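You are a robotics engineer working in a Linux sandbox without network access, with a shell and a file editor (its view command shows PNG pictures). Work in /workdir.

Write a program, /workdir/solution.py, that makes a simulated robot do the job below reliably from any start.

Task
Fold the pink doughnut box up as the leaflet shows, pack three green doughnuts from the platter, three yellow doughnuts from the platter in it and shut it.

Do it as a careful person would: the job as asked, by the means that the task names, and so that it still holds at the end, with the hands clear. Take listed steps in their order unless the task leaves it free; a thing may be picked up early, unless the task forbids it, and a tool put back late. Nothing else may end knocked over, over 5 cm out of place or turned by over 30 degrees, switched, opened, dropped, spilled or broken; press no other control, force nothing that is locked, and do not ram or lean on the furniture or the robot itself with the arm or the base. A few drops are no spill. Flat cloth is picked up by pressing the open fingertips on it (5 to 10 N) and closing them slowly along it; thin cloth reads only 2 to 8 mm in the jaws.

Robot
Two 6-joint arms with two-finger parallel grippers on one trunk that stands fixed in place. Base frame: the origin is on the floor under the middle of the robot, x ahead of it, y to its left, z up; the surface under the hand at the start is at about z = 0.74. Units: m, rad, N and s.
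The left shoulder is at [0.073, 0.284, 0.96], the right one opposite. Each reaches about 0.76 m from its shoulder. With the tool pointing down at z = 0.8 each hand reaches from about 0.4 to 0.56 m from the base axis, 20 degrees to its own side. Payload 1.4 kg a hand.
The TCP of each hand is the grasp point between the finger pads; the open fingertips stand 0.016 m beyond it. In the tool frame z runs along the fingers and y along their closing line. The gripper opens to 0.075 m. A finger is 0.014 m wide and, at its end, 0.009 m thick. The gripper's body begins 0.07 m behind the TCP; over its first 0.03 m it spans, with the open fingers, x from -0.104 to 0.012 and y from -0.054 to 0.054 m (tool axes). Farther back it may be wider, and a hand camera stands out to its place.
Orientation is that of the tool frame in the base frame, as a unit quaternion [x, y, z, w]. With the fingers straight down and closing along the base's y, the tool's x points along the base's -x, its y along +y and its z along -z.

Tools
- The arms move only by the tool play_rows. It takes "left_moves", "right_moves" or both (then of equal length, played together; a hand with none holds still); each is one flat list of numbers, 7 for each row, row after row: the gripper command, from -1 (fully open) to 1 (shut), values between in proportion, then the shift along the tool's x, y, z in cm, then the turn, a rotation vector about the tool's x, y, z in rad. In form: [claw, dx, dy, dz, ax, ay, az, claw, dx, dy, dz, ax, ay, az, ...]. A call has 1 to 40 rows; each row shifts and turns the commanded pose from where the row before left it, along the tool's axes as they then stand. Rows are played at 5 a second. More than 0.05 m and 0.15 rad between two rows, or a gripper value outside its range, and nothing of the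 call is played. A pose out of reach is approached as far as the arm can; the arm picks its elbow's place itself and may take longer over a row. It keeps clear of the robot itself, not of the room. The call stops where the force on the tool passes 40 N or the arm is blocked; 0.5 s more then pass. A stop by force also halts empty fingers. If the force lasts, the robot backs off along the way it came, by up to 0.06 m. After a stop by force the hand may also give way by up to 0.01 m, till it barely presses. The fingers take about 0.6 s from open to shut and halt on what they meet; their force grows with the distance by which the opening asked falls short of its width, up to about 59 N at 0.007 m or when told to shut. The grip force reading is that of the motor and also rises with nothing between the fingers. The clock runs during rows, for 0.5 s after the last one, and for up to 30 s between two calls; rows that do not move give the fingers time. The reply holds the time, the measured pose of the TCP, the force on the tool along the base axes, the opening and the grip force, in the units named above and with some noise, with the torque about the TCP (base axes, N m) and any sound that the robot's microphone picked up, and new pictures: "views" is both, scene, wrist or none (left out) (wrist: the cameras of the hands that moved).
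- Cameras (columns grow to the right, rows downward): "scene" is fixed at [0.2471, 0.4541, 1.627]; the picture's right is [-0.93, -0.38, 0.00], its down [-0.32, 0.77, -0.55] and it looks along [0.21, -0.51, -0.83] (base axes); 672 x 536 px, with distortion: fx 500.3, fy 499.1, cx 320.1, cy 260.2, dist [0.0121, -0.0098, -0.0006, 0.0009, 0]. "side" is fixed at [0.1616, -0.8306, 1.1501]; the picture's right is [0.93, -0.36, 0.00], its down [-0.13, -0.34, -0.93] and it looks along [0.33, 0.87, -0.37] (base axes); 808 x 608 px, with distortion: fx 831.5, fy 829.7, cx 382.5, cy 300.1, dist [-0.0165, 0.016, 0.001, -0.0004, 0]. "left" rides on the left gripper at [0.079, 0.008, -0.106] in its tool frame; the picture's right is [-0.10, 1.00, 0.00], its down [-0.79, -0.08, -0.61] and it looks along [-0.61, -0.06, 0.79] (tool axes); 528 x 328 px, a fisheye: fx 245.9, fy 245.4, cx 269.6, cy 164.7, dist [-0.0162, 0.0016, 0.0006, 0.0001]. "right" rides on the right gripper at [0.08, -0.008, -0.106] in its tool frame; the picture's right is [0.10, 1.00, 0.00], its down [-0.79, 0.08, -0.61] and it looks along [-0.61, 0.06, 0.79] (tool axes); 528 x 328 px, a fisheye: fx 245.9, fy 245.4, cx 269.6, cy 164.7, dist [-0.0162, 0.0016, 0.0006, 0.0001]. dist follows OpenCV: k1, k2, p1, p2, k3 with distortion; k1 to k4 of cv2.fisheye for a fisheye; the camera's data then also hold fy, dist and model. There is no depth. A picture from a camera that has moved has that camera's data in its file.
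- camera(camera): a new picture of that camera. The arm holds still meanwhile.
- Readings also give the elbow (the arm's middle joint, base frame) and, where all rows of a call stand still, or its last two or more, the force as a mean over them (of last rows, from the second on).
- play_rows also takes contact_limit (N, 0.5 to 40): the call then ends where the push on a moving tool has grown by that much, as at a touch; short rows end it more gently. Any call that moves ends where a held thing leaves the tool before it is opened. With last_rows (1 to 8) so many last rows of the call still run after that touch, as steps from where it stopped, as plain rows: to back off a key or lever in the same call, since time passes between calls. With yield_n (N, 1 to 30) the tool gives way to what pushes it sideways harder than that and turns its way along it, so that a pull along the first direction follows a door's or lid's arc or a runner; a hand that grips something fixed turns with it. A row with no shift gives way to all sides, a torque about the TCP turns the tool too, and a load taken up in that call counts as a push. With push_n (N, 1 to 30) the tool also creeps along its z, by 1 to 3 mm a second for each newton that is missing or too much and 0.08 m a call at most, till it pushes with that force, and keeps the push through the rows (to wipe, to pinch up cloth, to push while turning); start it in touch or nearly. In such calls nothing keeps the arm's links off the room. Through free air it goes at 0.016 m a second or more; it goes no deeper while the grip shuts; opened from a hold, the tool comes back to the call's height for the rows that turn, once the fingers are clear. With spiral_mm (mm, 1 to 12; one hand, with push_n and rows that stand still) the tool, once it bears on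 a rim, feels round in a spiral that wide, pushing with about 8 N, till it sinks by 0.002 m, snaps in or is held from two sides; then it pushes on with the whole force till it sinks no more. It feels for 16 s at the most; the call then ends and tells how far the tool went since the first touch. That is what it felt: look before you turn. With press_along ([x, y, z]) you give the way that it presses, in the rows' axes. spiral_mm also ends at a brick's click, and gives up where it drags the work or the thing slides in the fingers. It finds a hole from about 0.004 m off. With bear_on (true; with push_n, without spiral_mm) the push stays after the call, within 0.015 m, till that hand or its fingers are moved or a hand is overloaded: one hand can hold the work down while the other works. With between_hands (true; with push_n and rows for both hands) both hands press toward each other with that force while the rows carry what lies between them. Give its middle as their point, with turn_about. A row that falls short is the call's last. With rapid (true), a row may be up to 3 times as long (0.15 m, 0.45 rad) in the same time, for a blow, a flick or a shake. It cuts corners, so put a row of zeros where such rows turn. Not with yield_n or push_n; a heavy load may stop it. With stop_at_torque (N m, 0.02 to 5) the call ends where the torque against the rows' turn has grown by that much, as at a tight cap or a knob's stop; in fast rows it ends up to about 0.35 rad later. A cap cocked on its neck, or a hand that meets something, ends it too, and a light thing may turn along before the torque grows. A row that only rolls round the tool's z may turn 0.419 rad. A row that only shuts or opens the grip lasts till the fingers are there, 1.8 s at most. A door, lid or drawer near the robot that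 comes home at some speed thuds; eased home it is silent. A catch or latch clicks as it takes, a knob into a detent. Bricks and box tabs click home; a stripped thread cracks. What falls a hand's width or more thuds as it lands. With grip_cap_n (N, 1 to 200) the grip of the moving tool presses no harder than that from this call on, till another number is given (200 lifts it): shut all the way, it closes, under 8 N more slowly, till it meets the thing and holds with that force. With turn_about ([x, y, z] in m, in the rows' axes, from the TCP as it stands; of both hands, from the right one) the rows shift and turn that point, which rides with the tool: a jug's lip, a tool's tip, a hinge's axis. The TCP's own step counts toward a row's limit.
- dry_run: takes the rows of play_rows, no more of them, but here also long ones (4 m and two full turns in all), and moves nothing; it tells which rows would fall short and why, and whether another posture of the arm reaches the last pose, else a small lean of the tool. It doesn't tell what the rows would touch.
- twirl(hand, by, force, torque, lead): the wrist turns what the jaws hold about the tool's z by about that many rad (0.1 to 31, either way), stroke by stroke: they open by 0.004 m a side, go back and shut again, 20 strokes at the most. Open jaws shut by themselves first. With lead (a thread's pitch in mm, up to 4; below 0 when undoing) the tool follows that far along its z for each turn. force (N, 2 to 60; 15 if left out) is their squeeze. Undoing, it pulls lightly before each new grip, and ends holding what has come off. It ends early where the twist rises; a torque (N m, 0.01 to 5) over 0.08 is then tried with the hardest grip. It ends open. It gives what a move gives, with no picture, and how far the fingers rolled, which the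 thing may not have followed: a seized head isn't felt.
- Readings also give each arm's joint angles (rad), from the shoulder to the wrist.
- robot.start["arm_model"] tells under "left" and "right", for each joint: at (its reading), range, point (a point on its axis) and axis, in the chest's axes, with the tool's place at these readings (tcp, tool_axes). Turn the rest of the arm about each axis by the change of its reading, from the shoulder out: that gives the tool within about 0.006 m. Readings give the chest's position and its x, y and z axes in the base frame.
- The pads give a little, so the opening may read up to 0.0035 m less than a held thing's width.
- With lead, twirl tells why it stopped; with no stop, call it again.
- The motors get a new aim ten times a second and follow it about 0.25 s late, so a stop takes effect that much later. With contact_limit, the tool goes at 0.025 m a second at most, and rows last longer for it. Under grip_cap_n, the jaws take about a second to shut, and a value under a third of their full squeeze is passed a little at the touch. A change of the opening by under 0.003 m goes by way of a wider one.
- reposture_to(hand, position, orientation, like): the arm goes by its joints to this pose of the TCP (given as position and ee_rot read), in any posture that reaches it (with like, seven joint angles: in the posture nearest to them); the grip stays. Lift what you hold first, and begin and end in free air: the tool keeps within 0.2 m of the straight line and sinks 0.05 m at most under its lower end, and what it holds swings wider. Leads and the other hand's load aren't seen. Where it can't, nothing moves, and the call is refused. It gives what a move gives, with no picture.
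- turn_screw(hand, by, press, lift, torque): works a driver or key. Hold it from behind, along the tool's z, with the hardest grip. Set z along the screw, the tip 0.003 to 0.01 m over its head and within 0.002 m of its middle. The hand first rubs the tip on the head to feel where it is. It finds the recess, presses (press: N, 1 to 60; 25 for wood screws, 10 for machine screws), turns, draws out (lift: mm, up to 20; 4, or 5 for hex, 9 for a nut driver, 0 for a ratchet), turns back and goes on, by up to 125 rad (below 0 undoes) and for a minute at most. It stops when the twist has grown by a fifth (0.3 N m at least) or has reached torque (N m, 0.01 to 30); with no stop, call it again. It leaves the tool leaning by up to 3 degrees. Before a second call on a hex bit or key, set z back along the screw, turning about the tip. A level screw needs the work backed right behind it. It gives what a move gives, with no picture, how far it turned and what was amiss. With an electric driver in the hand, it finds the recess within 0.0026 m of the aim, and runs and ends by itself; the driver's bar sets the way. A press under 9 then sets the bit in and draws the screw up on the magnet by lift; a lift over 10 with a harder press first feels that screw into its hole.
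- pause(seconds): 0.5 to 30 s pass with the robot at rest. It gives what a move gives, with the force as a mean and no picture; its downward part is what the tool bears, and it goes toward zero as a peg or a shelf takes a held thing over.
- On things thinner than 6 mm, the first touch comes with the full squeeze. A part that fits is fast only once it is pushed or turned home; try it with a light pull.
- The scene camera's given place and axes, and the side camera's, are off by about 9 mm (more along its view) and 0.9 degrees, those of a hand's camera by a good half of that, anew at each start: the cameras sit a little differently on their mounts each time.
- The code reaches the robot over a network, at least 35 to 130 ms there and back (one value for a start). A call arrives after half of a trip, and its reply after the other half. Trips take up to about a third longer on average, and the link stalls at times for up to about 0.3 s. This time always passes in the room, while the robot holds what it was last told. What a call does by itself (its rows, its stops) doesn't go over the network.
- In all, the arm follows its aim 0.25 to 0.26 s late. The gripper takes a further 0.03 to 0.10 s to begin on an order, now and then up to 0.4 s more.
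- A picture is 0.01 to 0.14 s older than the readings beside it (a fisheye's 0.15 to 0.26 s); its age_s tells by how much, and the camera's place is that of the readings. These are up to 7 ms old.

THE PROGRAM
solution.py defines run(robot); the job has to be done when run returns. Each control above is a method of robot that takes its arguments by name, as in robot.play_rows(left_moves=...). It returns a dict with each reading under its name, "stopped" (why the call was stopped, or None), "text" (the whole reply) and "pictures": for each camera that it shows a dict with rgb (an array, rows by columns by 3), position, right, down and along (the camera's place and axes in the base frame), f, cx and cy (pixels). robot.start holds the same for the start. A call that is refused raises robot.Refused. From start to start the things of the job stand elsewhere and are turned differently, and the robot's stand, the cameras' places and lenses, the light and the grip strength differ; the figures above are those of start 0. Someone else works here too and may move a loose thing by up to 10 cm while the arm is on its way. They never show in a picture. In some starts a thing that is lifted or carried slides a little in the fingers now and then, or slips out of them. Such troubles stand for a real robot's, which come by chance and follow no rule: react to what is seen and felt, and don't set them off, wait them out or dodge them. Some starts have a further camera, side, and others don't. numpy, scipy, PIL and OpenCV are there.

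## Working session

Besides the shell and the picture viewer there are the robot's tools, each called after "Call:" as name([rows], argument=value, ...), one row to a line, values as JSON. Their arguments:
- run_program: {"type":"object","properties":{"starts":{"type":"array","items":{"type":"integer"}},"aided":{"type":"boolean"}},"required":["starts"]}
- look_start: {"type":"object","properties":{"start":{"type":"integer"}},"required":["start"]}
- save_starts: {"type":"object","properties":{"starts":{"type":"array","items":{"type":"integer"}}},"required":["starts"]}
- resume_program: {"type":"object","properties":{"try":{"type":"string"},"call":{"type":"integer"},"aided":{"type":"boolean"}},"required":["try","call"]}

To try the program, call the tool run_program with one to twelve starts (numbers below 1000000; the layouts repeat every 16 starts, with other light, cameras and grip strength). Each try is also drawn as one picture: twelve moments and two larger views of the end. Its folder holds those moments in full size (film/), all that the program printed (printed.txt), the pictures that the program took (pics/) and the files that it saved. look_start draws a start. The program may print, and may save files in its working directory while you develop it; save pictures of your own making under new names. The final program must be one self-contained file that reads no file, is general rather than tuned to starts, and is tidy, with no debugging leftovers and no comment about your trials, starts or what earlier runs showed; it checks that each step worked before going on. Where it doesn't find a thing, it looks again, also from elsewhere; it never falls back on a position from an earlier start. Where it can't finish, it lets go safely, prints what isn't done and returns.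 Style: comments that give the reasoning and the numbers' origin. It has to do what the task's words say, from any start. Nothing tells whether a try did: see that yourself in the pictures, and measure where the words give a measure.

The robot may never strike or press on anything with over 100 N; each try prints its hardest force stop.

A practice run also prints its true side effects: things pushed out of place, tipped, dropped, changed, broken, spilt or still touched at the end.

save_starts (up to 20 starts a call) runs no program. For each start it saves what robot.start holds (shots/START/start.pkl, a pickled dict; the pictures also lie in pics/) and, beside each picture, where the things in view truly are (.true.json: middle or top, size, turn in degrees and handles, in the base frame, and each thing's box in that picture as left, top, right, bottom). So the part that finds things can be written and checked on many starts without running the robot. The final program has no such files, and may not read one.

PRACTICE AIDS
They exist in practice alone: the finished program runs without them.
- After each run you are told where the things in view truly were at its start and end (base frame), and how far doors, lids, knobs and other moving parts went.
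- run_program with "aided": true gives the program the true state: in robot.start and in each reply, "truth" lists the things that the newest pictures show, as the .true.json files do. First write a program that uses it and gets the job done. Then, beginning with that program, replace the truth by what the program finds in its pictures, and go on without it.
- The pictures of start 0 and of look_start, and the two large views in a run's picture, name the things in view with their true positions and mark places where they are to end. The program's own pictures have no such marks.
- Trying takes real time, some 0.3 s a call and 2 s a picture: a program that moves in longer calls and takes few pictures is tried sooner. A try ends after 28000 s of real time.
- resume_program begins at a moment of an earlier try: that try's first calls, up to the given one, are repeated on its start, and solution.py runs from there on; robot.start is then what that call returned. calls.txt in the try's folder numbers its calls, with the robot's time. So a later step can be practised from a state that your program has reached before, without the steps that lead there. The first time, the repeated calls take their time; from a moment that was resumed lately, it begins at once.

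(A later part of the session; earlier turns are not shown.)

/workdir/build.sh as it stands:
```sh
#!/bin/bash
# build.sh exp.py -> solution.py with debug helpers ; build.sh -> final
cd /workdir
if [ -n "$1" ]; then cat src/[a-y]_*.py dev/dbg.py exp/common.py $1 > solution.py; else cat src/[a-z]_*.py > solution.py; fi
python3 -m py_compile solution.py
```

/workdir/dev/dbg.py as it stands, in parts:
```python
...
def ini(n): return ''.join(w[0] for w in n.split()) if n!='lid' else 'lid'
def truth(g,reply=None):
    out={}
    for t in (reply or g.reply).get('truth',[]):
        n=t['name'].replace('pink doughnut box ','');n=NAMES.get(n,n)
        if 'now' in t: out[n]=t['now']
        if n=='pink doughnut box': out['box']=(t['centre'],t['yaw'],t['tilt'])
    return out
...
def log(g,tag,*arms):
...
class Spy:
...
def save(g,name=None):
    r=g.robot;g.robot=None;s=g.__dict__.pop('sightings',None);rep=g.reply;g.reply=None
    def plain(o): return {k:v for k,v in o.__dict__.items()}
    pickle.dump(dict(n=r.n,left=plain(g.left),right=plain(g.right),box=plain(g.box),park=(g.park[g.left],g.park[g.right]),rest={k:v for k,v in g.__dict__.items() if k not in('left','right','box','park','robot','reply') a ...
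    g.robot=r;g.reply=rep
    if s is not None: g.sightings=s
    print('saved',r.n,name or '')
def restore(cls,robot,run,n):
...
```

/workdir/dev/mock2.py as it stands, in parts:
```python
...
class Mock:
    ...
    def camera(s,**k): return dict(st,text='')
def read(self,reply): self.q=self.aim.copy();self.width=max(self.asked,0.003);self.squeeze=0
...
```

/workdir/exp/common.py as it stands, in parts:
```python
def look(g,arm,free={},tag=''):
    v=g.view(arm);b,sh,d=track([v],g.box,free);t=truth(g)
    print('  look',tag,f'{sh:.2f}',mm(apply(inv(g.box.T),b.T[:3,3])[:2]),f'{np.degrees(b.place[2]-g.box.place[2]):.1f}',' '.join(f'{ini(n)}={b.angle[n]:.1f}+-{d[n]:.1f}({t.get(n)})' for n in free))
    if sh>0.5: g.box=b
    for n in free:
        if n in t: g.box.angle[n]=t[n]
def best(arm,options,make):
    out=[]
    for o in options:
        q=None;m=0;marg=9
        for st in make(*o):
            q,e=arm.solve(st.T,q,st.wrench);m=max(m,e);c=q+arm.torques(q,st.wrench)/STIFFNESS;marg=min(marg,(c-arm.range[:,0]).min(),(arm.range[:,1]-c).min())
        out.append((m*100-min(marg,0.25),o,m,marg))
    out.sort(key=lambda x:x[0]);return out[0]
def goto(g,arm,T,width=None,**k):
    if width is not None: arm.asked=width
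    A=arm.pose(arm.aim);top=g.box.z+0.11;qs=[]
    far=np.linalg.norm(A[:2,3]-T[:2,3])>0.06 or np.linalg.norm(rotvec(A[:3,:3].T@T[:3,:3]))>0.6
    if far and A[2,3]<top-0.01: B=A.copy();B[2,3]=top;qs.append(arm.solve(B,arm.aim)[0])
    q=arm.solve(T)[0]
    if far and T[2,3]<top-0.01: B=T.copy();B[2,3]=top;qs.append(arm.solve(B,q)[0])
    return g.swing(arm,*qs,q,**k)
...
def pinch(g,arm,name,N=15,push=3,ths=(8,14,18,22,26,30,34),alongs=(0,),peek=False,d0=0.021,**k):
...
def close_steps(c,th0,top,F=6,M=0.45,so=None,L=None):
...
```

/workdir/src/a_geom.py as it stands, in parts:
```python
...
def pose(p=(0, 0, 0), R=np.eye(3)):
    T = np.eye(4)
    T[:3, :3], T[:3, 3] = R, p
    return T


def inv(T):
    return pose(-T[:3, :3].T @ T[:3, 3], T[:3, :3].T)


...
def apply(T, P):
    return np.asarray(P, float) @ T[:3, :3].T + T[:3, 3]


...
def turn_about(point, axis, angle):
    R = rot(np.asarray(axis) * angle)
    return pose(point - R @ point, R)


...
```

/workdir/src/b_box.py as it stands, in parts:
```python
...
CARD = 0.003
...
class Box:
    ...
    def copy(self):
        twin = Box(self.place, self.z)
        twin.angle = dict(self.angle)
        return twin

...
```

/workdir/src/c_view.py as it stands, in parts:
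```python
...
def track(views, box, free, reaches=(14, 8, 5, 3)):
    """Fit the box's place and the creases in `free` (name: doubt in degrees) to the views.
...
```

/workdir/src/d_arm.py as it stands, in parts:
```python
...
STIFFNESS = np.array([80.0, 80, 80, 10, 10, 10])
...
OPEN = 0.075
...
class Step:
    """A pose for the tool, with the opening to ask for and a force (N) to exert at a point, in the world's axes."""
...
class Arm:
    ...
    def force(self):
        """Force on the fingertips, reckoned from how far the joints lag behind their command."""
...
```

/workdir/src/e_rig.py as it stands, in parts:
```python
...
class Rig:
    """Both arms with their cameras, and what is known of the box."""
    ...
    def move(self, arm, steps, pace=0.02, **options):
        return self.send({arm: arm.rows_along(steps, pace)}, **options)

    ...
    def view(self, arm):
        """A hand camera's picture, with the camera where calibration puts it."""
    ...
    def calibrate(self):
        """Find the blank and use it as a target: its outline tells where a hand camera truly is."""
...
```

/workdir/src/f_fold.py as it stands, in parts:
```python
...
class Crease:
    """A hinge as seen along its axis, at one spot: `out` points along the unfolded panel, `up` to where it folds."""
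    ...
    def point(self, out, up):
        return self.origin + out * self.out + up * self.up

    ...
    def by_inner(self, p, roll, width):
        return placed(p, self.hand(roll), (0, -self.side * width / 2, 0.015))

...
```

```bash
cd /workdir; cat > exp/e2.py <<'EOF'
def tors(g,arm):
    r=g.reply;B=inv(g.box.T)[:3,:3]
    print('     ft',np.round(B@np.array(r[arm.hand+'_contact_force']),1),np.round(B@np.array(r[arm.hand+'_ft_torque']),2),'lag',np.round((arm.q-arm.command)*STIFFNESS,2))
def close2(g,arm,name,top,alongs=(0,),wait=0,lift=0,**k):
    th0=g.box.angle[name]
    sc,o,m,marg=best(arm,[(al,sd) for al in alongs for sd in(1,-1)],lambda al,sd:(lambda P:[P[0][-1],P[1][-1]])(close_steps(Crease(g.box,name,al,sd),th0,top,**k)))
    print('CLOSE',name,o,f'miss {m:.3f} marg {marg:.2f} from {th0:.0f} to {top}')
    if m>0.02: return
    pre,go,off=close_steps(Crease(g.box,name,*o),th0,top,**k)
    goto(g,arm,pre[0].T,pre[0].width,rest=1)
    ok=g.move(arm,pre[1:],pace=0.01,rest=0) and g.move(arm,go,rest=2,picture=True);log(g,'top',arm);tors(g,arm)
    if wait: g.robot.pause(seconds=wait)
    if lift:
        T=go[-1].T.copy();T[2,3]+=0.13
        g.move(arm,[Step(T)],rest=5,picture=True);log(g,'air',arm);print({k:v for k,v in truth(g).items()})
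        g.move(arm,go[-1:],rest=2)
    g.move(arm,off,rest=2,picture=True);t=truth(g)
    if name in t: g.box.angle[name]=t[name]
    look(g,arm,{name:10})
    if wait:
        g.robot.pause(seconds=20);g.reply=g.robot.camera(camera='left');print('  20s later',truth(g).get(name))
def run(robot):
    g=restore(Rig,robot,'032_start9',14);L=g.left
    name='near side'
    for k in range(4):
        pinch(g,L,name,N=17,alongs=(0,),ths=(8,16,23,29,35))
        if g.box.angle[name]>8: break
    close2(g,L,name,60,M=0.3)
    close2(g,L,name,90,M=0.3,lift=1)
    close2(g,L,name,100,M=0.3,wait=30)
    name='far wing'
    for k in range(3):
        pinch(g,L,name,N=14,alongs=(0,),ths=(8,16,23,29,35))
        if g.box.angle[name]>8: break
    close2(g,L,name,60,M=0.2,F=4)
    close2(g,L,name,100,M=0.2,F=4,lift=1)
    close2(g,L,name,140,M=0.2,F=4,wait=30)
    save(g)
EOF
./build.sh exp/e2.py
```

```text
(no output)
```

Call:
resume_program(try="032_start9", call=14, aided=true)

```text
start 9: the program ran to its end; ended at 297 s after 70 calls; force stops 0; side effects: none; picture: runs/038_start9/film.png
truly, at the start (base frame, m): pink doughnut box middle [0.399, 0.183, 0.741], turned 3.0 degrees; green doughnut middle [0.341, -0.255, 0.755], turned -73.0 degrees; pink doughnut box inside top [0.399, 0.184, 0.743], turned 3.0 degrees; green doughnut middle [0.288, -0.158, 0.755], turned 74.0 degrees; green doughnut middle [0.437, -0.201, 0.755], turned -2.0 degrees; yellow doughnut middle [0.266, -0.233, 0.755], turned 145.0 degrees; yellow doughnut middle [0.416, -0.276, 0.755], turned 69.0 degrees; yellow doughnut middle [0.363, -0.18, 0.755], turned -144.0 degrees; pink doughnut box left front ear middle [0.27, 0.069, 0.741], turned to -0.0 degrees (shut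 90.0, open 0.0); pink doughnut box left side middle [0.265, 0.176, 0.741], turned to 0.0 degrees (shut 90.0, open 0.0); pink doughnut box wall top middle [0.405, 0.049, 0.741], turned to -0.0 degrees (shut 90.0, open 0.0); pink doughnut box front wall middle [0.404, 0.076, 0.741], turned to -0.0 degrees (shut 90.0, open 0.0); pink doughnut box inner wall middle [0.406, 0.021, 0.741], turned to -0.0 degrees (shut 90.0, open 0.0); purple t-shirt middle [0.375, -0.523, 0.77]; washing basket middle [0.37, -0.515, 0.762], turned -90.0 degrees; pink doughnut box left back ear middle [0.26, 0.282, 0.741], turned to 0.0 degrees (shut 90.0, open 0.0)
truly, at the end (base frame, m): pink doughnut box middle [0.411, 0.185, 0.742], turned 10.0 degrees; green doughnut middle [0.341, -0.255, 0.755], turned -73.0 degrees; pink doughnut box inside top [0.41, 0.187, 0.743], turned 10.0 degrees; green doughnut middle [0.288, -0.158, 0.755], turned 74.0 degrees; green doughnut middle [0.437, -0.201, 0.755], turned -2.0 degrees; yellow doughnut middle [0.266, -0.233, 0.755], turned 145.0 degrees; yellow doughnut middle [0.416, -0.276, 0.755], turned 69.0 degrees; yellow doughnut middle [0.363, -0.18, 0.755], turned -144.0 degrees; pink doughnut box right lid wing middle [0.495, 0.414, 0.744], turned to 7.1 degrees (shut 90.0, open 0.0); pink doughnut box lid middle [0.374, 0.389, 0.741], turned to 0.0 degrees (shut 90.0, open 0.0); pink doughnut box lid flap middle [0.357, 0.484, 0.742], turned to 0.6 degrees (shut 90.0, open 0.0); pink doughnut box back wall middle [0.392, 0.29, 0.742], turned to -0.0 degrees (shut 90.0, open 0.0); pink doughnut box right back ear middle [0.523, 0.313, 0.742], turned to 0.4 degrees (shut 90.0, open 0.0); pink doughnut box left lid wing middle [0.252, 0.37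, 0.742], turned to 0.3 degrees (shut 90.0, open 0.0); pink doughnut box left back ear middle [0.272, 0.267, 0.762], turned to 0.2 degrees (shut 90.0, open 0.0); platter middle [0.352, -0.217, 0.746], turned -106.0 degrees
truly, parts that move: pink doughnut box left front ear turns from 90 (shut) to 0 (open) degrees: -0 at the start, -0 to 0.2 on the way, 0.1 at the end; pink doughnut box left side turns from 90 (shut) to 0 (open) degrees: 0 at the start, 0 to 100.8 on the way, 58.9 at the end; pink doughnut box wall top turns from 90 (shut) to 0 (open) degrees: -0 at the start, -0.1 to -0 on the way, -0.1 at the end; pink doughnut box front wall turns from 90 (shut) to 0 (open) degrees: -0 at the start, -0 to 0.5 on the way, 0.1 at the end; pink doughnut box inner wall turns from 90 (shut) to 0 (open) degrees: -0 at the start, -0 to -0 on the way, -0 at the end; pink doughnut box left back ear turns from 90 (shut) to 0 (open) degrees: 0 at the start, 0 to 0.2 on the way, 0.2 at the end; pink doughnut box left lid wing turns from 90 (shut) to 0 (open) degrees: 0 at the start, 0 to 0.3 on the way, 0.3 at the end; pink doughnut box back wall turns from 90 (shut) to 0 (open) degrees: -0 at the start, -0.5 to 0.2 on the way, -0 at the end
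2, 0.82], 2.0, 29), 'near side': 59.9, 'near back ear': 0.2, 'near front ear': 0.1, 'front wall': 0.4, 'back wall': -0.5, 'wall top': -0.1, 'inner wall': -0.0, 'near wing': 0.1}
  look  0.93 [6,6] 1.1 ns=48.4+-1.7(48.4)
CLOSE near side (0, -1) miss 0.000 marg 0.74 from 48 to 100
45 top l[-111,0,18] e[-6,0,-8] r[0,1,0] F[1,0,2] R2 w1.9 g54 box[7,-1,1]y-0t0 ns=101
     ft [-1.7  0.9  0.8] [ 0.08 -0.15  0.01] lag [ 0.3  -0.97  0.64 -0.08  0.13  0.11]
  look  0.94 [10,3] 0.8 ns=60.3+-1.3(58.9)
  TXT 49 taken
  20s later 58.9
PINCH far wing (0, -1) miss 0.000 marg 0.55 N14 push3
  look  0.91 [3,-2] -0.1 
53 grab[-5,0,-1] l[114,224,1] e[-1,3,0] r[0,0,0] F[2,0,14] R15 w60.7 g7 box[8,1,1]y0t0
54 roll l[109,223,15] e[-8,2,0] r[0,1,0] F[-1,1,13] R15 w42.9 g0 box[6,0,1]y1t0
  look  0.94 [-3,-2] 0.5 fw=-0.4+-2.4(0.5)
PINCH far wing (0, -1) miss 0.000 marg 0.56 N14 push3
  look  0.92 [-1,-1] -0.3 
59 grab[-5,-1,0] l[114,222,2] e[0,2,0] r[1,0,0] F[2,0,14] R14 w59.8 g5 box[10,3,1]y1t0
60 roll l[110,222,16] e[-7,2,0] r[0,1,0] F[-1,1,12] R13 w42.8 g0 box[8,2,1]y2t0 fw=3
  look  0.92 [-2,0] 1.4 fw=2.3+-2.6(3.4)
PINCH far wing (0, -1) miss 0.000 marg 0.59 N14 push3
  look  0.92 [-2,0] -0.4 
65 grab[-5,2,0] l[115,226,1] e[1,3,0] r[0,0,0] F[2,0,14] R13 w60.8 g10 box[12,3,1]y1t0 fw=3
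66 roll l[110,225,15] e[-7,3,-1] r[1,1,0] F[0,1,11] R12 w42.6 g0 box[7,1,1]y2t0 fw=6
  look  0.94 [-3,-1] 1.5 fw=5.7+-2.9(5.7)
CLOSE far wing (0, -1) miss 0.000 marg 0.54 from 6 to 60
70 top l[121,223,18] e[-2,3,-14] r[1,1,0] F[0,-1,-2] R3 w0.0 g41 box[5,1,1]y2t0 fw=5
     ft [ 3.3 -0.  -0.1] [0.01 0.04 0.  ] lag [ 0.15  1.62 -0.78  0.12 -0.03  0.08]
  look  0.95 [-3,0] 2.1 fw=3.4+-2.5(4.8)
CLOSE far wing (0, 1) miss 0.000 marg 0.54 from 5 to 100
74 top l[88,216,27] e[-10,-4,-12] r[-1,2,0] F[0,0,-1] R2 w0.2 g42 box[6,0,1]y0t0 fw=5
     ft [ 1.6 -0.1  0.1] [0.03 0.01 0.02] lag [-0.04  1.44 -1.12  0.17  0.   -0.02]
75 air l[100,220,169] e[2,0,0] r[-1,0,0] F[0,0,-3] R2 w0.2 g42 box[6,0,1]y0t0 fw=5
{'box': ([0.408, 0.184, 0.742], 10.0, 0), 'far wing': 4.9, 'lid': 0.0, 'far back ear': 0.3, 'lid flap': 0.6, 'back wall': -0.0, 'far side': 0.8, 'near wing': 0.3}
  look  0.70 [-2,1] 0.4 fw=4.8+-4.5(4.9)
CLOSE far wing (0, 1) miss 0.000 marg 0.38 from 5 to 140
80 top l[61,219,11] e[-14,-1,-15] r[-1,4,0] F[0,0,1] R4 w0.0 g36 box[10,-1,1]y0t0 fw=7
     ft [-0.3 -0.2  4. ] [0.01 0.06 0.01] lag [-0.14 -1.61 -0.65 -0.24  0.   -0.02]
  look  0.85 [3,0] 0.3 fw=7.6+-4.4(7.1)
  TXT 84 taken
  20s later 7.1
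saved 84
```

```bash
cd /workdir; head -n 24 runs/038_start9/printed.txt | cut -c1-260
```

```text
PINCH near side (0, -1) miss 0.000 marg 0.65 N17 push3
  look  0.95 [-2,0] -0.2 
18 grab[-3,2,2] l[-129,3,4] e[-2,1,0] r[0,1,0] F[-2,1,15] R17 w60.4 g8 box[9,0,0]y-0t0
19 roll l[-124,1,19] e[6,-1,-2] r[0,-1,0] F[2,0,17] R17 w43.2 g0 box[12,-1,0]y1t0
  look  0.94 [0,0] -0.1 ns=1.0+-2.2(1.0)
PINCH near side (0, -1) miss 0.000 marg 0.64 N17 push3
  look  0.94 [0,-1] -0.1 
24 grab[-6,1,2] l[-132,1,3] e[-3,0,0] r[0,1,0] F[-2,0,16] R16 w58.1 g11 box[7,-1,0]y-0t0 ns=1
25 roll l[-129,-1,19] e[2,-3,-2] r[-1,0,0] F[2,0,16] R16 w39.2 g0 box[16,0,0]y1t0 ns=6
  look  0.95 [2,0] -0.1 ns=6.0+-2.4(6.6)
PINCH near side (0, -1) miss 0.000 marg 0.64 N17 push3
  look  0.96 [0,0] -0.0 
30 grab[-5,1,2] l[-130,1,4] e[-3,0,0] r[0,1,0] F[-2,0,16] R17 w58.1 g5 box[8,0,0]y-0t0 ns=7
31 roll l[-128,0,20] e[2,-1,-1] r[0,0,0] F[2,0,16] R18 w40.5 g0 box[13,0,0]y-0t0 ns=12
  look  0.97 [2,-1] 0.1 ns=10.3+-2.6(11.6)
CLOSE near side (0, -1) miss 0.000 marg 0.63 from 12 to 60
35 top l[-130,1,36] e[0,1,2] r[0,0,0] F[2,1,7] R4 w6.1 g32 box[9,0,0]y-0t0 ns=62
     ft [-0.2 -0.1  4.3] [ 0.03 -0.4   0.06] lag [ 0.42 -1.24 -0.42 -0.17  0.6   0.06]
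  look  0.93 [7,1] 0.9 ns=28.2+-2.3(28.6)
CLOSE near side (0, -1) miss 0.000 marg 0.67 from 29 to 90
39 top l[-118,1,30] e[-9,1,-2] r[0,2,0] F[1,0,8] R5 w1.8 g23 box[1,-3,1]y-1t0 ns=92
     ft [-1.1 -1.4  4.8] [ 0.31 -0.15 -0.02] lag [ 0.87 -1.82 -0.37  0.08  0.26  0.06]
40 air l[-106,-2,161] e[3,-2,-1] r[-1,0,0] F[1,0,-4] R2 w1.8 g23 box[-1,-8,79]y-1t29 ns=60
{'box': ([0.396, 0.172, 0.82], 2.0, 29), 'near side': 59.9, 'near back ear': 0.2, 'near front ear': 0.1, 'front wall': 0.4, 'back wall': -0.5, 'wall top': -0.1, 'inner wall': -0.0, 'near wing': 0.1}
```

```bash
cd /workdir
cat > exp/e3.py <<'EOF'
def steps2(c,N,ths,push=3,d0=0.021,M=0.45,share=0.25,a0=-2.5,dw=0.0031,pitch=0,cap=False,th0=0):
    L=c.length;hc=L*np.sin(np.radians(th0));Lc=L*np.cos(np.radians(th0));d0=min(d0,0.070-Lc);Z=CARD/2
    def S(d,a,w,F,ask,at,push=0,z=0):
        p=c.point(-d,Z+z+max(0,0.007*np.sin(np.radians(a))))
        T=c.by_inner(p,a,w)
        if pitch: T=turn_about(p,T[:3,1],np.radians(pitch))@T;T[2,3]+=0.007*abs(np.sin(np.radians(pitch)))
        return Step(T,ask,-F*c.up-push*c.out,p+at*c.out)
    w0=min(OPEN,d0+Lc+0.008)
    pre=[S(d0,a0,w0,0,w0,0,z=0.04),S(d0,a0,w0,0,w0,0,z=0.008),S(d0,a0,w0,3,w0,w0/2),S(d0,a0,w0,8,w0,w0/2)]
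    w=d0+Lc-0.002
    grab=[S(d0,a0,w0,N,w0,w0/2),S(w-Lc,a0,w,N,0 if cap else w-0.001,0.4*w)]
    if not cap: grab+=[S(w-Lc-dw,a0,w-dw,N,w-0.0025-dw,share*w,push)];w-=dw
    roll=[]
    for t in ths:
        th=np.radians(t);w-=0.0004 if cap else dw;ez=L*np.sin(th)-CARD;D=np.hypot(w,hc)
        d=np.sqrt(D*D-ez*ez)-L*np.cos(th);a=np.degrees(np.arcsin(ez/D)-np.arctan2(hc,w))
        roll.append(S(d,a,w,N,0 if cap else w-0.0025,-0.004-min(1,(t-th0)/15)*M/N,push*np.cos(np.radians(a))**4))
    wo=min(OPEN,w+0.02)
    off=[S(d,a,wo,4,wo,0),S(d,a*0.7,wo,0,wo,0,z=0.02),S(d+0.04,0,wo,0,wo,0,z=0.07)]
    return pre,grab,roll,off
def qlook(g,arm,free={}):
    v=g.view(arm);b,sh,d=track([v],g.box,free);t=truth(g)
    if sh>0.5: g.box=b
    else: print('  low share',round(sh,2))
    for n in free:
        if n in t: g.box.angle[n]=t[n]
def pinch2(g,arm,name,N,ths,slow=False,caps=None,d0=0.021,**k):
    k['th0']=th0=max(0,g.box.angle[name]);ths=[t+th0 for t in ths];k['cap']=bool(caps)
    sc,o,m,marg=best(arm,[(0,sd) for sd in(1,-1)],lambda al,sd:(lambda P:[P[0][-1],P[2][-1]])(steps2(Crease(g.box,name,al,sd),N,ths,d0=d0,**k)))
    if m>0.01: print(ini(name),'out of reach');return
    goto(g,arm,steps2(Crease(g.box,name,*o),N,ths,d0=d0,**k)[0][0].T,OPEN,rest=2,picture=True);qlook(g,arm)
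    c=Crease(g.box,name,*o);pre,grab,roll,off=steps2(c,N,ths,d0=d0,**k)
    ok=g.move(arm,pre[:2],rest=0) and g.move(arm,pre[2:],pace=0.005,rest=0)
    e=apply(arm.pose(),(0,0,0.015))-apply(pre[-1].T,(0,0,0.015));c.origin+=e-(e@c.out)*c.out
    d0=min(d0,0.070-c.length*np.cos(np.radians(th0)))-e@c.out
    pre,grab,roll,off=steps2(c,N,ths,d0=d0,**k);o=f'{ini(name)} m{marg:.1f}'
    def note(): return f' [w{arm.width*1e3:.0f} g{arm.squeeze:.0f} F{arm.force()[2]:.0f} a{np.degrees(np.arcsin(arm.pose()[2,1]*c.side)):.0f}]'
    if caps:
        ok=ok and g.move(arm,grab[:1],rest=0) and g.move(arm,grab[1:],rest=2,grip_cap_n=caps[0]);o+=note()
        if ok: ok=g.move(arm,roll[:1],rest=0);o+=note()
        if ok: ok=g.move(arm,roll[1:],rest=1,grip_cap_n=caps[1]);o+=note()
    else:
        ok=ok and g.move(arm,grab,rest=0);o+=note()
        if slow:
            for s in roll:
                if ok: ok=g.move(arm,[s],rest=0);o+=note()
        elif ok: ok=g.move(arm,roll,rest=1);o+=note()
    g.move(arm,off,rest=2,picture=True,grip_cap_n=200);qlook(g,arm,{name:10});print(o,'' if ok else 'STOP','=>',g.box.angle[name])
def start_no(): return int(os.getcwd().split('start')[-1])
def run(robot):
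    g=Rig(Spy(robot));g.robot.g=g;g.calibrate();L=g.left;save(g)
    V=[dict(N=27,ths=(6,12,19,27)),dict(N=20,ths=(6,11,16,21,27),slow=True),dict(N=27,ths=(7,13,20,27),caps=(17,27)),dict(N=20,ths=(12,24),dw=0.005),dict(N=20,ths=(6,12,19,27),pitch=12)][start_no()//16%5]
    print(V)
    for name in('near side','near wing','lid flap','far wing','far side','inner wall'):
        pinch2(g,L,name,**V)
EOF
./build.sh exp/e3.py
```

```text
(no output)
```

Call:
run_program(starts=[9,25,41,57,73], aided=true)

```text
start 9: the program ran to its end; ended at 124 s after 48 calls; force stops 1, the hardest at 46 N; side effects: none; picture: runs/039_start9/film.png
truly, at the start (base frame, m): pink doughnut box middle [0.399, 0.183, 0.741], turned 3.0 degrees; green doughnut middle [0.341, -0.255, 0.755], turned -73.0 degrees; pink doughnut box inside top [0.399, 0.184, 0.743], turned 3.0 degrees; green doughnut middle [0.288, -0.158, 0.755], turned 74.0 degrees; green doughnut middle [0.437, -0.201, 0.755], turned -2.0 degrees; yellow doughnut middle [0.266, -0.233, 0.755], turned 145.0 degrees; yellow doughnut middle [0.416, -0.276, 0.755], turned 69.0 degrees; yellow doughnut middle [0.363, -0.18, 0.755], turned -144.0 degrees; pink doughnut box left front ear middle [0.27, 0.069, 0.741], turned to -0.0 degrees (shut 90.0, open 0.0); pink doughnut box left side middle [0.265, 0.176, 0.741], turned to 0.0 degrees (shut 90.0, open 0.0); pink doughnut box wall top middle [0.405, 0.049, 0.741], turned to -0.0 degrees (shut 90.0, open 0.0); pink doughnut box front wall middle [0.404, 0.076, 0.741], turned to -0.0 degrees (shut 90.0, open 0.0); pink doughnut box inner wall middle [0.406, 0.021, 0.741], turned to -0.0 degrees (shut 90.0, open 0.0); purple t-shirt middle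 [0.375, -0.523, 0.77]; washing basket middle [0.37, -0.515, 0.762], turned -90.0 degrees; pink doughnut box left back ear middle [0.26, 0.282, 0.741], turned to 0.0 degrees (shut 90.0, open 0.0)
truly, at the end (base frame, m): pink doughnut box middle [0.382, 0.181, 0.742], turned 5.0 degrees; green doughnut middle [0.341, -0.255, 0.755], turned -73.0 degrees; pink doughnut box inside top [0.382, 0.182, 0.743], turned 5.0 degrees; green doughnut middle [0.288, -0.158, 0.755], turned 74.0 degrees; green doughnut middle [0.437, -0.201, 0.755], turned -2.0 degrees; yellow doughnut middle [0.266, -0.233, 0.755], turned 145.0 degrees; yellow doughnut middle [0.416, -0.276, 0.755], turned 69.0 degrees; yellow doughnut middle [0.363, -0.18, 0.755], turned -144.0 degrees; pink doughnut box wall top middle [0.394, 0.047, 0.742], turned to 0.9 degrees (shut 90.0, open 0.0); pink doughnut box front wall middle [0.391, 0.075, 0.742], turned to -0.0 degrees (shut 90.0, open 0.0); pink doughnut box inner wall middle [0.396, 0.02, 0.742], turned to -0.8 degrees (shut 90.0, open 0.0); pink doughnut box left front ear middle [0.259, 0.062, 0.745], turned to 0.2 degrees (shut 90.0, open 0.0); pink doughnut box right front ear middle [0.524, 0.085, 0.742], turned to 0.6 degrees (shut 90.0, open 0.0); pink doughnut box left side middle [0.249, 0.169, 0.745], turned to 8.1 degrees (shut 90.0, open 0.0); pink doughnut box right side middle [0.515, 0.192, 0.742], turned to 0.1 degrees (shut 90.0, open 0.0); platter middle [0.352, -0.217, 0.746], turned -106.0 degrees
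truly, parts that move: pink doughnut box left front ear turns from 90 (shut) to 0 (open) degrees: -0 at the start, -0 to 0.4 on the way, 0.2 at the end; pink doughnut box left side turns from 90 (shut) to 0 (open) degrees: 0 at the start, 0 to 28.3 on the way, 8.1 at the end; pink doughnut box wall top turns from 90 (shut) to 0 (open) degrees: -0 at the start, -0.1 to 11.1 on the way, 0.9 at the end; pink doughnut box front wall turns from 90 (shut) to 0 (open) degrees: -0 at the start, -0.2 to 1 on the way, -0 at the end; pink doughnut box inner wall turns from 90 (shut) to 0 (open) degrees: -0 at the start, -0.8 to 12.1 on the way, -0.8 at the end; pink doughnut box left back ear turns from 90 (shut) to 0 (open) degrees: 0 at the start, 0 to 0.1 on the way, 0.1 at the end; pink doughnut box left lid wing turns from 90 (shut) to 0 (open) degrees: 0 at the start, 0 to 0.4 on the way, 0.4 at the end; pink doughnut box back wall turns from 90 (shut) to 0 (open) degrees: -0 at the start, -0.3 to 0.2 on the way, 0.2 at the end
saved 14 
{'N': 27, 'ths': (6, 12, 19, 27)}
ns m0.6 [w60 g15 F26 a-2] [w48 g16 F27 a24]  => 8.0
  TXT 24 left hand out of reach, approached as far as the arm can: row 3 (row 3: the arm would meet the robot's body; short by 0.004 m and 0.017 rad)
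nw m0.3 [w64 g1 F0 a-1] STOP => 0.3
  TXT 29 stopped in row 4 (left hand): the force on the tool passed its limit at 46 N (the readings are from after the stop); the commanded pose is now the measured one
lf m0.9 [w75 g0 F0 a-3] STOP => 0.1
fw m0.5 [w56 g10 F26 a-2] [w40 g0 F24 a20]  => 0.9
fs m0.6 [w65 g12 F28 a-2] [w49 g0 F23 a22]  => 0.1
iw m0.7 [w62 g11 F26 a-2] [w48 g4 F17 a20]  => -0.8

start 25: the program ran to its end; ended at 142 s after 66 calls; force stops 2, the hardest at 40 N; side effects: none; picture: runs/039_start25/film.png
truly, at the start (base frame, m): pink doughnut box middle [0.399, 0.183, 0.741], turned 3.0 degrees; green doughnut middle [0.341, -0.255, 0.755], turned -73.0 degrees; pink doughnut box inside top [0.399, 0.184, 0.743], turned 3.0 degrees; green doughnut middle [0.288, -0.158, 0.755], turned 74.0 degrees; green doughnut middle [0.437, -0.201, 0.755], turned -2.0 degrees; yellow doughnut middle [0.266, -0.233, 0.755], turned 145.0 degrees; yellow doughnut middle [0.416, -0.276, 0.755], turned 69.0 degrees; yellow doughnut middle [0.363, -0.18, 0.755], turned -144.0 degrees; pink doughnut box left front ear middle [0.27, 0.069, 0.741], turned to -0.0 degrees (shut 90.0, open 0.0); platter middle [0.352, -0.217, 0.746], turned -106.0 degrees; pink doughnut box wall top middle [0.405, 0.049, 0.741], turned to -0.0 degrees (shut 90.0, open 0.0); pink doughnut box inner wall middle [0.406, 0.021, 0.741], turned to -0.0 degrees (shut 90.0, open 0.0); pink doughnut box front wall middle [0.404, 0.076, 0.741], turned to -0.0 degrees (shut 90.0, open 0.0); pink doughnut box left side middle [0.265, 0.176, 0.741], turned to 0.0 degrees (shut 90.0, open 0.0); pink doughnut box left back ear middle [0.26, 0.282, 0.741], turned to 0.0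 degrees (shut 90.0, open 0.0); pink doughnut box right front ear middle [0.537, 0.081, 0.741], turned to -0.0 degrees (shut 90.0, open 0.0)
truly, at the end (base frame, m): pink doughnut box middle [0.392, 0.18, 0.742], turned 2.0 degrees; green doughnut middle [0.341, -0.255, 0.755], turned -73.0 degrees; pink doughnut box inside top [0.392, 0.182, 0.743], turned 2.0 degrees; green doughnut middle [0.288, -0.158, 0.755], turned 74.0 degrees; green doughnut middle [0.437, -0.201, 0.755], turned -2.0 degrees; yellow doughnut middle [0.266, -0.233, 0.755], turned 145.0 degrees; yellow doughnut middle [0.416, -0.276, 0.755], turned 69.0 degrees; yellow doughnut middle [0.363, -0.18, 0.755], turned -144.0 degrees; pink doughnut box wall top middle [0.396, 0.046, 0.741], turned to 0.1 degrees (shut 90.0, open 0.0); pink doughnut box inner wall middle [0.397, 0.019, 0.742], turned to 0.3 degrees (shut 90.0, open 0.0); pink doughnut box front wall middle [0.395, 0.074, 0.742], turned to -0.1 degrees (shut 90.0, open 0.0); pink doughnut box left front ear middle [0.262, 0.069, 0.742], turned to 0.3 degrees (shut 90.0, open 0.0); pink doughnut box right front ear middle [0.529, 0.077, 0.742], turned to 0.3 degrees (shut 90.0, open 0.0); pink doughnut box left side middle [0.259, 0.176, 0.742], turned to 0.8 degrees (shut 90.0, open 0.0); pink doughnut box right side middle [0.526, 0.184, 0.742], turned to 0.1 degrees (shut 90.0, open 0.0); platter middle [0.352, -0.217, 0.746], turned -106.0 degrees
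truly, parts that move: pink doughnut box left front ear turns from 90 (shut) to 0 (open) degrees: -0 at the start, -0 to 0.3 on the way, 0.3 at the end; pink doughnut box wall top turns from 90 (shut) to 0 (open) degrees: -0 at the start, -0 to 7.5 on the way, 0.1 at the end; pink doughnut box inner wall turns from 90 (shut) to 0 (open) degrees: -0 at the start, -0.2 to 7.5 on the way, 0.3 at the end; pink doughnut box front wall turns from 90 (shut) to 0 (open) degrees: -0 at the start, -0.1 to 0.3 on the way, -0.1 at the end; pink doughnut box left side turns from 90 (shut) to 0 (open) degrees: 0 at the start, 0 to 1.3 on the way, 0.8 at the end; pink doughnut box left back ear turns from 90 (shut) to 0 (open) degrees: 0 at the start, 0 to 0.3 on the way, 0.3 at the end; pink doughnut box right front ear turns from 90 (shut) to 0 (open) degrees: -0 at the start, -0 to 0.3 on the way, 0.3 at the end; pink doughnut box left lid wing turns from 90 (shut) to 0 (open) degrees: 0 at the start, 0 to 1.3 on the way, 1.3 at the end
saved 14 
{'N': 20, 'ths': (6, 11, 16, 21, 27), 'slow': True}
  TXT 19 stopped in row 1 (left hand): the force on the tool passed its limit at 40 N (the readings are from after the stop); the commanded pose is now the measured one
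ns m0.6 [w60 g8 F20 a-2] [w55 g0 F0 a-1] STOP => 1.2
  TXT 25 stopped in row 1 (left hand): the force on the tool passed its limit at 40 N (the readings are from after the stop); the commanded pose is now the measured one
nw m0.3 [w56 g18 F21 a-2] [w54 g0 F0 a-1] STOP => 1.3
lf m0.9 [w62 g3 F22 a-2] [w60 g9 F18 a1] [w58 g15 F16 a5] [w52 g0 F15 a9] [w49 g0 F15 a13] [w46 g0 F15 a18]  => 0.5
fw m0.4 [w56 g9 F20 a-3] [w53 g8 F20 a2] [w52 g15 F20 a6] [w45 g0 F21 a10] [w42 g0 F21 a15] [w38 g0 F22 a21]  => 0.4
fs m0.5 [w64 g6 F21 a-2] [w60 g7 F18 a2] [w59 g15 F17 a6] [w52 g0 F17 a11] [w50 g0 F17 a16] [w46 g0 F17 a22]  => 0.1
iw m0.7 [w58 g8 F19 a-2] [w56 g11 F16 a2] [w53 g8 F14 a7] [w50 g9 F13 a11] [w44 g0 F13 a17] [w41 g0 F13 a24]  => 0.3

start 41: the program ran to its end; ended at 127 s after 56 calls; force stops 1, the hardest at 45 N; side effects: none; picture: runs/039_start41/film.png
truly, at the start (base frame, m): pink doughnut box middle [0.399, 0.183, 0.741], turned 3.0 degrees; green doughnut middle [0.341, -0.255, 0.755], turned -73.0 degrees; pink doughnut box inside top [0.399, 0.184, 0.743], turned 3.0 degrees; green doughnut middle [0.288, -0.158, 0.755], turned 74.0 degrees; green doughnut middle [0.437, -0.201, 0.755], turned -2.0 degrees; yellow doughnut middle [0.266, -0.233, 0.755], turned 145.0 degrees; yellow doughnut middle [0.416, -0.276, 0.755], turned 69.0 degrees; yellow doughnut middle [0.363, -0.18, 0.755], turned -144.0 degrees; pink doughnut box left front ear middle [0.27, 0.069, 0.741], turned to -0.0 degrees (shut 90.0, open 0.0); pink doughnut box left side middle [0.265, 0.176, 0.741], turned to 0.0 degrees (shut 90.0, open 0.0); platter middle [0.352, -0.217, 0.746], turned -106.0 degrees; pink doughnut box front wall middle [0.404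, 0.076, 0.741], turned to -0.0 degrees (shut 90.0, open 0.0); pink doughnut box wall top middle [0.405, 0.049, 0.741], turned to -0.0 degrees (shut 90.0, open 0.0); pink doughnut box inner wall middle [0.406, 0.021, 0.741], turned to -0.0 degrees (shut 90.0, open 0.0); pink doughnut box left back ear middle [0.26, 0.282, 0.741], turned to 0.0 degrees (shut 90.0, open 0.0); pink doughnut box back wall middle [0.394, 0.289, 0.741], turned to -0.0 degrees (shut 90.0, open 0.0)
truly, at the end (base frame, m): pink doughnut box middle [0.397, 0.177, 0.742], turned 2.0 degrees; green doughnut middle [0.341, -0.255, 0.755], turned -73.0 degrees; pink doughnut box inside top [0.397, 0.179, 0.743], turned 2.0 degrees; green doughnut middle [0.288, -0.158, 0.755], turned 74.0 degrees; green doughnut middle [0.437, -0.201, 0.755], turned -2.0 degrees; yellow doughnut middle [0.266, -0.233, 0.755], turned 145.0 degrees; yellow doughnut middle [0.416, -0.276, 0.755], turned 69.0 degrees; yellow doughnut middle [0.363, -0.18, 0.755], turned -144.0 degrees; pink doughnut box front wall middle [0.401, 0.071, 0.742], turned to -0.0 degrees (shut 90.0, open 0.0); pink doughnut box wall top middle [0.403, 0.043, 0.742], turned to 0.9 degrees (shut 90.0, open 0.0); pink doughnut box inner wall middle [0.404, 0.016, 0.742], turned to -0.7 degrees (shut 90.0, open 0.0); pink doughnut box left front ear middle [0.268, 0.064, 0.745], turned to 0.0 degrees (shut 90.0, open 0.0); pink doughnut box right front ear middle [0.534, 0.076, 0.746], turned to 0.3 degrees (shut 90.0, open 0.0); pink doughnut box left side middle [0.264, 0.172, 0.745], turned to 8.2 degrees (shut 90.0, open 0.0); pink doughnut box right side middle [0.53, 0.183, 0.746], turned to 9.3 degrees (shut 90.0, open 0.0); pink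 doughnut box back wall middle [0.392, 0.284, 0.741], turned to 0.0 degrees (shut 90.0, open 0.0)
truly, parts that move: pink doughnut box left front ear turns from 90 (shut) to 0 (open) degrees: -0 at the start, -0 to -0 on the way, 0 at the end; pink doughnut box left side turns from 90 (shut) to 0 (open) degrees: 0 at the start, 0 to 27.7 on the way, 8.2 at the end; pink doughnut box front wall turns from 90 (shut) to 0 (open) degrees: -0 at the start, -0.1 to 0.1 on the way, -0 at the end; pink doughnut box wall top turns from 90 (shut) to 0 (open) degrees: -0 at the start, -0 to 12.7 on the way, 0.9 at the end; pink doughnut box inner wall turns from 90 (shut) to 0 (open) degrees: -0 at the start, -0.7 to 13.3 on the way, -0.7 at the end; pink doughnut box left back ear turns from 90 (shut) to 0 (open) degrees: 0 at the start, 0 to 0.1 on the way, 0.1 at the end; pink doughnut box back wall turns from 90 (shut) to 0 (open) degrees: -0 at the start, -0.1 to 0.1 on the way, 0 at the end; pink doughnut box left lid wing turns from 90 (shut) to 0 (open) degrees: 0 at the start, 0 to 0.3 on the way, 0.3 at the end
saved 14 
{'N': 27, 'ths': (7, 13, 20, 27), 'caps': (17, 27)}
ns m0.6 [w66 g16 F29 a-2] [w66 g13 F31 a3] [w58 g16 F26 a19]  => 8.2
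  TXT 26 left hand out of reach, approached as far as the arm can: row 3 (row 3: the arm would meet the robot's body; short by 0.004 m and 0.017 rad)
nw m0.3 [w67 g3 F0 a-1] STOP => 0.2
  TXT 31 stopped in row 4 (left hand): the force on the tool passed its limit at 45 N (the readings are from after the stop); the commanded pose is now the measured one
lf m0.9 [w75 g0 F0 a-3] STOP => 0.1
fw m0.5 [w61 g15 F27 a-2] [w61 g14 F28 a2] [w51 g16 F26 a17]  => 9.0
fs m0.5 [w72 g13 F27 a-2] [w72 g15 F25 a3] [w62 g17 F23 a19]  => 9.3
iw m0.6 [w66 g9 F26 a-2] [w66 g14 F21 a3] [w57 g16 F18 a18]  => -0.7

start 57: the program ran to its end; ended at 125 s after 50 calls; force stops 0; side effects: none; picture: runs/039_start57/film.png
truly, at the start (base frame, m): pink doughnut box middle [0.399, 0.183, 0.741], turned 3.0 degrees; green doughnut middle [0.341, -0.255, 0.755], turned -73.0 degrees; pink doughnut box inside top [0.399, 0.184, 0.743], turned 3.0 degrees; green doughnut middle [0.288, -0.158, 0.755], turned 74.0 degrees; green doughnut middle [0.437, -0.201, 0.755], turned -2.0 degrees; yellow doughnut middle [0.266, -0.233, 0.755], turned 145.0 degrees; yellow doughnut middle [0.416, -0.276, 0.755], turned 69.0 degrees; yellow doughnut middle [0.363, -0.18, 0.755], turned -144.0 degrees; platter middle [0.352, -0.217, 0.746], turned -106.0 degrees; pink doughnut box left front ear middle [0.27, 0.069, 0.741], turned to -0.0 degrees (shut 90.0, open 0.0); pink doughnut box front wall middle [0.404, 0.076, 0.741], turned to -0.0 degrees (shut 90.0, open 0.0); pink doughnut box wall top middle [0.405, 0.049, 0.741], turned to -0.0 degrees (shut 90.0, open 0.0); pink doughnut box inner wall middle [0.406, 0.021, 0.741], turned to -0.0 degrees (shut 90.0, open 0.0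); pink doughnut box left side middle [0.265, 0.176, 0.741], turned to 0.0 degrees (shut 90.0, open 0.0); pink doughnut box right front ear middle [0.537, 0.081, 0.741], turned to -0.0 degrees (shut 90.0, open 0.0); pink doughnut box left back ear middle [0.26, 0.282, 0.741], turned to 0.0 degrees (shut 90.0, open 0.0)
truly, at the end (base frame, m): pink doughnut box middle [0.391, 0.18, 0.742], turned 3.0 degrees; green doughnut middle [0.341, -0.255, 0.755], turned -73.0 degrees; pink doughnut box inside top [0.391, 0.182, 0.743], turned 3.0 degrees; green doughnut middle [0.288, -0.158, 0.755], turned 74.0 degrees; green doughnut middle [0.437, -0.201, 0.755], turned -2.0 degrees; yellow doughnut middle [0.266, -0.233, 0.755], turned 145.0 degrees; yellow doughnut middle [0.416, -0.276, 0.755], turned 69.0 degrees; yellow doughnut middle [0.363, -0.18, 0.755], turned -144.0 degrees; pink doughnut box wall top middle [0.398, 0.046, 0.742], turned to 0.6 degrees (shut 90.0, open 0.0); pink doughnut box front wall middle [0.396, 0.074, 0.742], turned to -0.0 degrees (shut 90.0, open 0.0); pink doughnut box inner wall middle [0.399, 0.019, 0.742], turned to -0.5 degrees (shut 90.0, open 0.0); pink doughnut box left front ear middle [0.263, 0.066, 0.744], turned to 0.2 degrees (shut 90.0, open 0.0); pink doughnut box right front ear middle [0.53, 0.079, 0.742], turned to 0.6 degrees (shut 90.0, open 0.0); pink doughnut box left side middle [0.258, 0.173, 0.744], turned to 6.1 degrees (shut 90.0, open 0.0); pink doughnut box right side middle [0.525, 0.187, 0.742], turned to 0.7 degrees (shut 90.0, open 0.0); pink doughnut box back wall middle [0.386, 0.286, 0.741], turned to 0.0 degrees (shut 90.0, open 0.0)
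truly, parts that move: pink doughnut box left front ear turns from 90 (shut) to 0 (open) degrees: -0 at the start, -0 to 0.3 on the way, 0.2 at the end; pink doughnut box front wall turns from 90 (shut) to 0 (open) degrees: -0 at the start, -0.1 to 1 on the way, -0 at the end; pink doughnut box wall top turns from 90 (shut) to 0 (open) degrees: -0 at the start, -0 to 10.5 on the way, 0.6 at the end; pink doughnut box inner wall turns from 90 (shut) to 0 (open) degrees: -0 at the start, -0.5 to 10.1 on the way, -0.5 at the end; pink doughnut box left side turns from 90 (shut) to 0 (open) degrees: 0 at the start, 0 to 24.8 on the way, 6.1 at the end; pink doughnut box right front ear turns from 90 (shut) to 0 (open) degrees: -0 at the start, -0 to 0.8 on the way, 0.6 at the end; pink doughnut box left back ear turns from 90 (shut) to 0 (open) degrees: 0 at the start, 0 to 0.4 on the way, 0.4 at the end; pink doughnut box left lid wing turns from 90 (shut) to 0 (open) degrees: 0 at the start, 0 to 0.5 on the way, 0.5 at the end
saved 14 
{'N': 20, 'ths': (12, 24), 'dw': 0.005}
ns m0.6 [w58 g11 F20 a-2] [w48 g12 F20 a21]  => 5.9
nw m0.3 [w49 g6 F21 a-3] [w37 g0 F16 a20]  => 0.3
lf m0.9 [w58 g10 F20 a-2] [w45 g0 F15 a18]  => 0.2
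fw m0.6 [w58 g9 F21 a-2] [w46 g0 F17 a16]  => 0.5
fs m0.5 [w61 g2 F22 a-2] [w50 g0 F17 a18]  => 0.8
iw m0.7 [w59 g4 F20 a-2] [w49 g2 F13 a17]  => -0.5

start 73: the program ran to its end; ended at 124 s after 48 calls; force stops 2, the hardest at 40 N; side effects: none; picture: runs/039_start73/film.png
truly, at the start (base frame, m): pink doughnut box middle [0.399, 0.183, 0.741], turned 3.0 degrees; green doughnut middle [0.341, -0.255, 0.755], turned -73.0 degrees; pink doughnut box inside top [0.399, 0.184, 0.743], turned 3.0 degrees; green doughnut middle [0.288, -0.158, 0.755], turned 74.0 degrees; green doughnut middle [0.437, -0.201, 0.755], turned -2.0 degrees; yellow doughnut middle [0.266, -0.233, 0.755], turned 145.0 degrees; yellow doughnut middle [0.416, -0.276, 0.755], turned 69.0 degrees; yellow doughnut middle [0.363, -0.18, 0.755], turned -144.0 degrees; platter middle [0.352, -0.217, 0.746], turned -106.0 degrees; pink doughnut box left front ear middle [0.27, 0.069, 0.741], turned to -0.0 degrees (shut 90.0, open 0.0); pink doughnut box left side middle [0.265, 0.176, 0.741], turned to 0.0 degrees (shut 90.0, open 0.0); pink doughnut box front wall middle [0.404, 0.076, 0.741], turned to -0.0 degrees (shut 90.0, open 0.0); pink doughnut box wall top middle [0.405, 0.049, 0.741], turned to -0.0 degrees (shut 90.0, open 0.0); pink doughnut box inner wall middle [0.406, 0.021, 0.741], turned to -0.0 degrees (shut 90.0, open 0.0); purple t-shirt middle [0.375, -0.523, 0.77]; pink doughnut box left back ear middle [0.26, 0.282, 0.741], turned to 0.0 degrees (shut 90.0, open 0.0)
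truly, at the end (base frame, m): pink doughnut box middle [0.393, 0.174, 0.742], turned 3.0 degrees; green doughnut middle [0.341, -0.255, 0.755], turned -73.0 degrees; pink doughnut box inside top [0.393, 0.176, 0.743], turned 3.0 degrees; green doughnut middle [0.288, -0.158, 0.755], turned 74.0 degrees; green doughnut middle [0.437, -0.201, 0.755], turned -2.0 degrees; yellow doughnut middle [0.266, -0.233, 0.755], turned 145.0 degrees; yellow doughnut middle [0.416, -0.276, 0.755], turned 69.0 degrees; yellow doughnut middle [0.363, -0.18, 0.755], turned -144.0 degrees; pink doughnut box wall top middle [0.399, 0.04, 0.742], turned to 0.5 degrees (shut 90.0, open 0.0); pink doughnut box front wall middle [0.398, 0.068, 0.742], turned to -0.0 degrees (shut 90.0, open 0.0); pink doughnut box inner wall middle [0.401, 0.013, 0.742], turned to 0.2 degrees (shut 90.0, open 0.0); pink doughnut box left front ear middle [0.265, 0.06, 0.745], turned to 0.1 degrees (shut 90.0, open 0.0); pink doughnut box right front ear middle [0.532, 0.073, 0.742], turned to 0.3 degrees (shut 90.0, open 0.0); pink doughnut box left side middle [0.26, 0.168, 0.745], turned to 7.9 degrees (shut 90.0, open 0.0); pink doughnut box right side middle [0.527, 0.18, 0.742], turned to 0.1 degrees (shut 90.0, open 0.0); pink doughnut box back wall middle [0.388, 0.28, 0.742], turned to -0.0 degrees (shut 90.0, open 0.0)
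truly, parts that move: pink doughnut box left front ear turns from 90 (shut) to 0 (open) degrees: -0 at the start, -0 to 0.2 on the way, 0.1 at the end; pink doughnut box left side turns from 90 (shut) to 0 (open) degrees: 0 at the start, 0 to 28.3 on the way, 7.9 at the end; pink doughnut box front wall turns from 90 (shut) to 0 (open) degrees: -0 at the start, -0.1 to 0.5 on the way, -0 at the end; pink doughnut box wall top turns from 90 (shut) to 0 (open) degrees: -0 at the start, -0 to 0.5 on the way, 0.5 at the end; pink doughnut box inner wall turns from 90 (shut) to 0 (open) degrees: -0 at the start, -0 to 0.2 on the way, 0.2 at the end; pink doughnut box left back ear turns from 90 (shut) to 0 (open) degrees: 0 at the start, 0 to 0.3 on the way, 0.2 at the end; pink doughnut box left lid wing turns from 90 (shut) to 0 (open) degrees: 0 at the start, 0 to 0.3 on the way, 0.3 at the end; pink doughnut box back wall turns from 90 (shut) to 0 (open) degrees: -0 at the start, -0.5 to 0.5 on the way, -0 at the end
saved 14 
{'N': 20, 'ths': (6, 12, 19, 27), 'pitch': 12}
ns m0.8 [w61 g6 F19 a-2] [w50 g9 F21 a23]  => 7.9
  TXT 24 stopped in row 5 (left hand): the force on the tool passed its limit at 40 N (the readings are from after the stop); the commanded pose is now the measured one
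nw m0.4 [w61 g0 F0 a-3] STOP => 0.1
lf m0.6 [w62 g6 F20 a-2] [w50 g10 F15 a18]  => 8.1
fw m0.5 [w60 g5 F20 a-2] [w49 g9 F18 a18]  => 7.5
fs m0.4 [w63 g4 F20 a-2] [w49 g0 F16 a20]  => 0.1
  TXT 47 stopped in row 4 (left hand): the force on the tool passed its limit at 40 N (the readings are from after the stop); the commanded pose is now the measured one
iw m0.3 [w63 g0 F0 a-2] STOP => 0.2
```

```bash
cd /workdir; sed -n '27,30p' runs/039_start9/calls.txt | cut -c1-900; echo; sed -n '18,19p' runs/039_start25/calls.txt | cut -c1-700; echo;  sed -n '24p;47p' runs/039_start73/calls.txt | cut -c1-700
```

```text
27 78.1 s play_rows
28 79.5 s play_rows
29 80.8 s play_rows
30 83.4 s play_rows

18 57.8 s play_rows
19 58.7 s play_rows

24 69.4 s play_rows
47 121.3 s play_rows
```

```bash
cd /workdir
python3 - <<'EOF'
s=open('exp/e3.py').read()
i=s.index('def run(robot)')
s=s[:i].replace("grab=[S(d0,a0,w0,N,w0,w0/2),","grab=[S(d0,a0,w0,(N+8)/2,w0,w0/2),S(d0,a0,w0,N-2,w0,w0/2),S(d0,a0,w0,N,w0,w0/2),")
s=s.replace("g.move(arm,grab[:1],rest=0) and g.move(arm,grab[1:],rest=2,grip_cap_n=caps[0])","g.move(arm,grab,rest=2,grip_cap_n=caps[0])").replace("o=f'{ini(name)} m{marg:.1f}'","o=f'{ini(name)} N{N} {caps} p{k.get(\"pitch\")}'")
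s+='''def run(robot):
    g=Rig(Spy(robot));g.robot.g=g;g.calibrate();L=g.left;save(g)
    ths=(4,8,12,16,20,24,28)
    V=[dict(N=18,caps=(11,18),pitch=12),dict(N=18,caps=(11,18),pitch=0),dict(N=18,caps=(11,18),pitch=-20),dict(N=14,caps=(9,15),pitch=20)]
    for i,name in enumerate(('near side','near wing','lid flap','far wing','far side','inner wall','near front ear','far back ear')):
        pinch2(g,L,name,ths=ths,**V[(start_no()//16+i*0)%4])
'''
open('exp/e3.py','w').write(s)
EOF
./build.sh exp/e3.py
```

```text
(no output)
```

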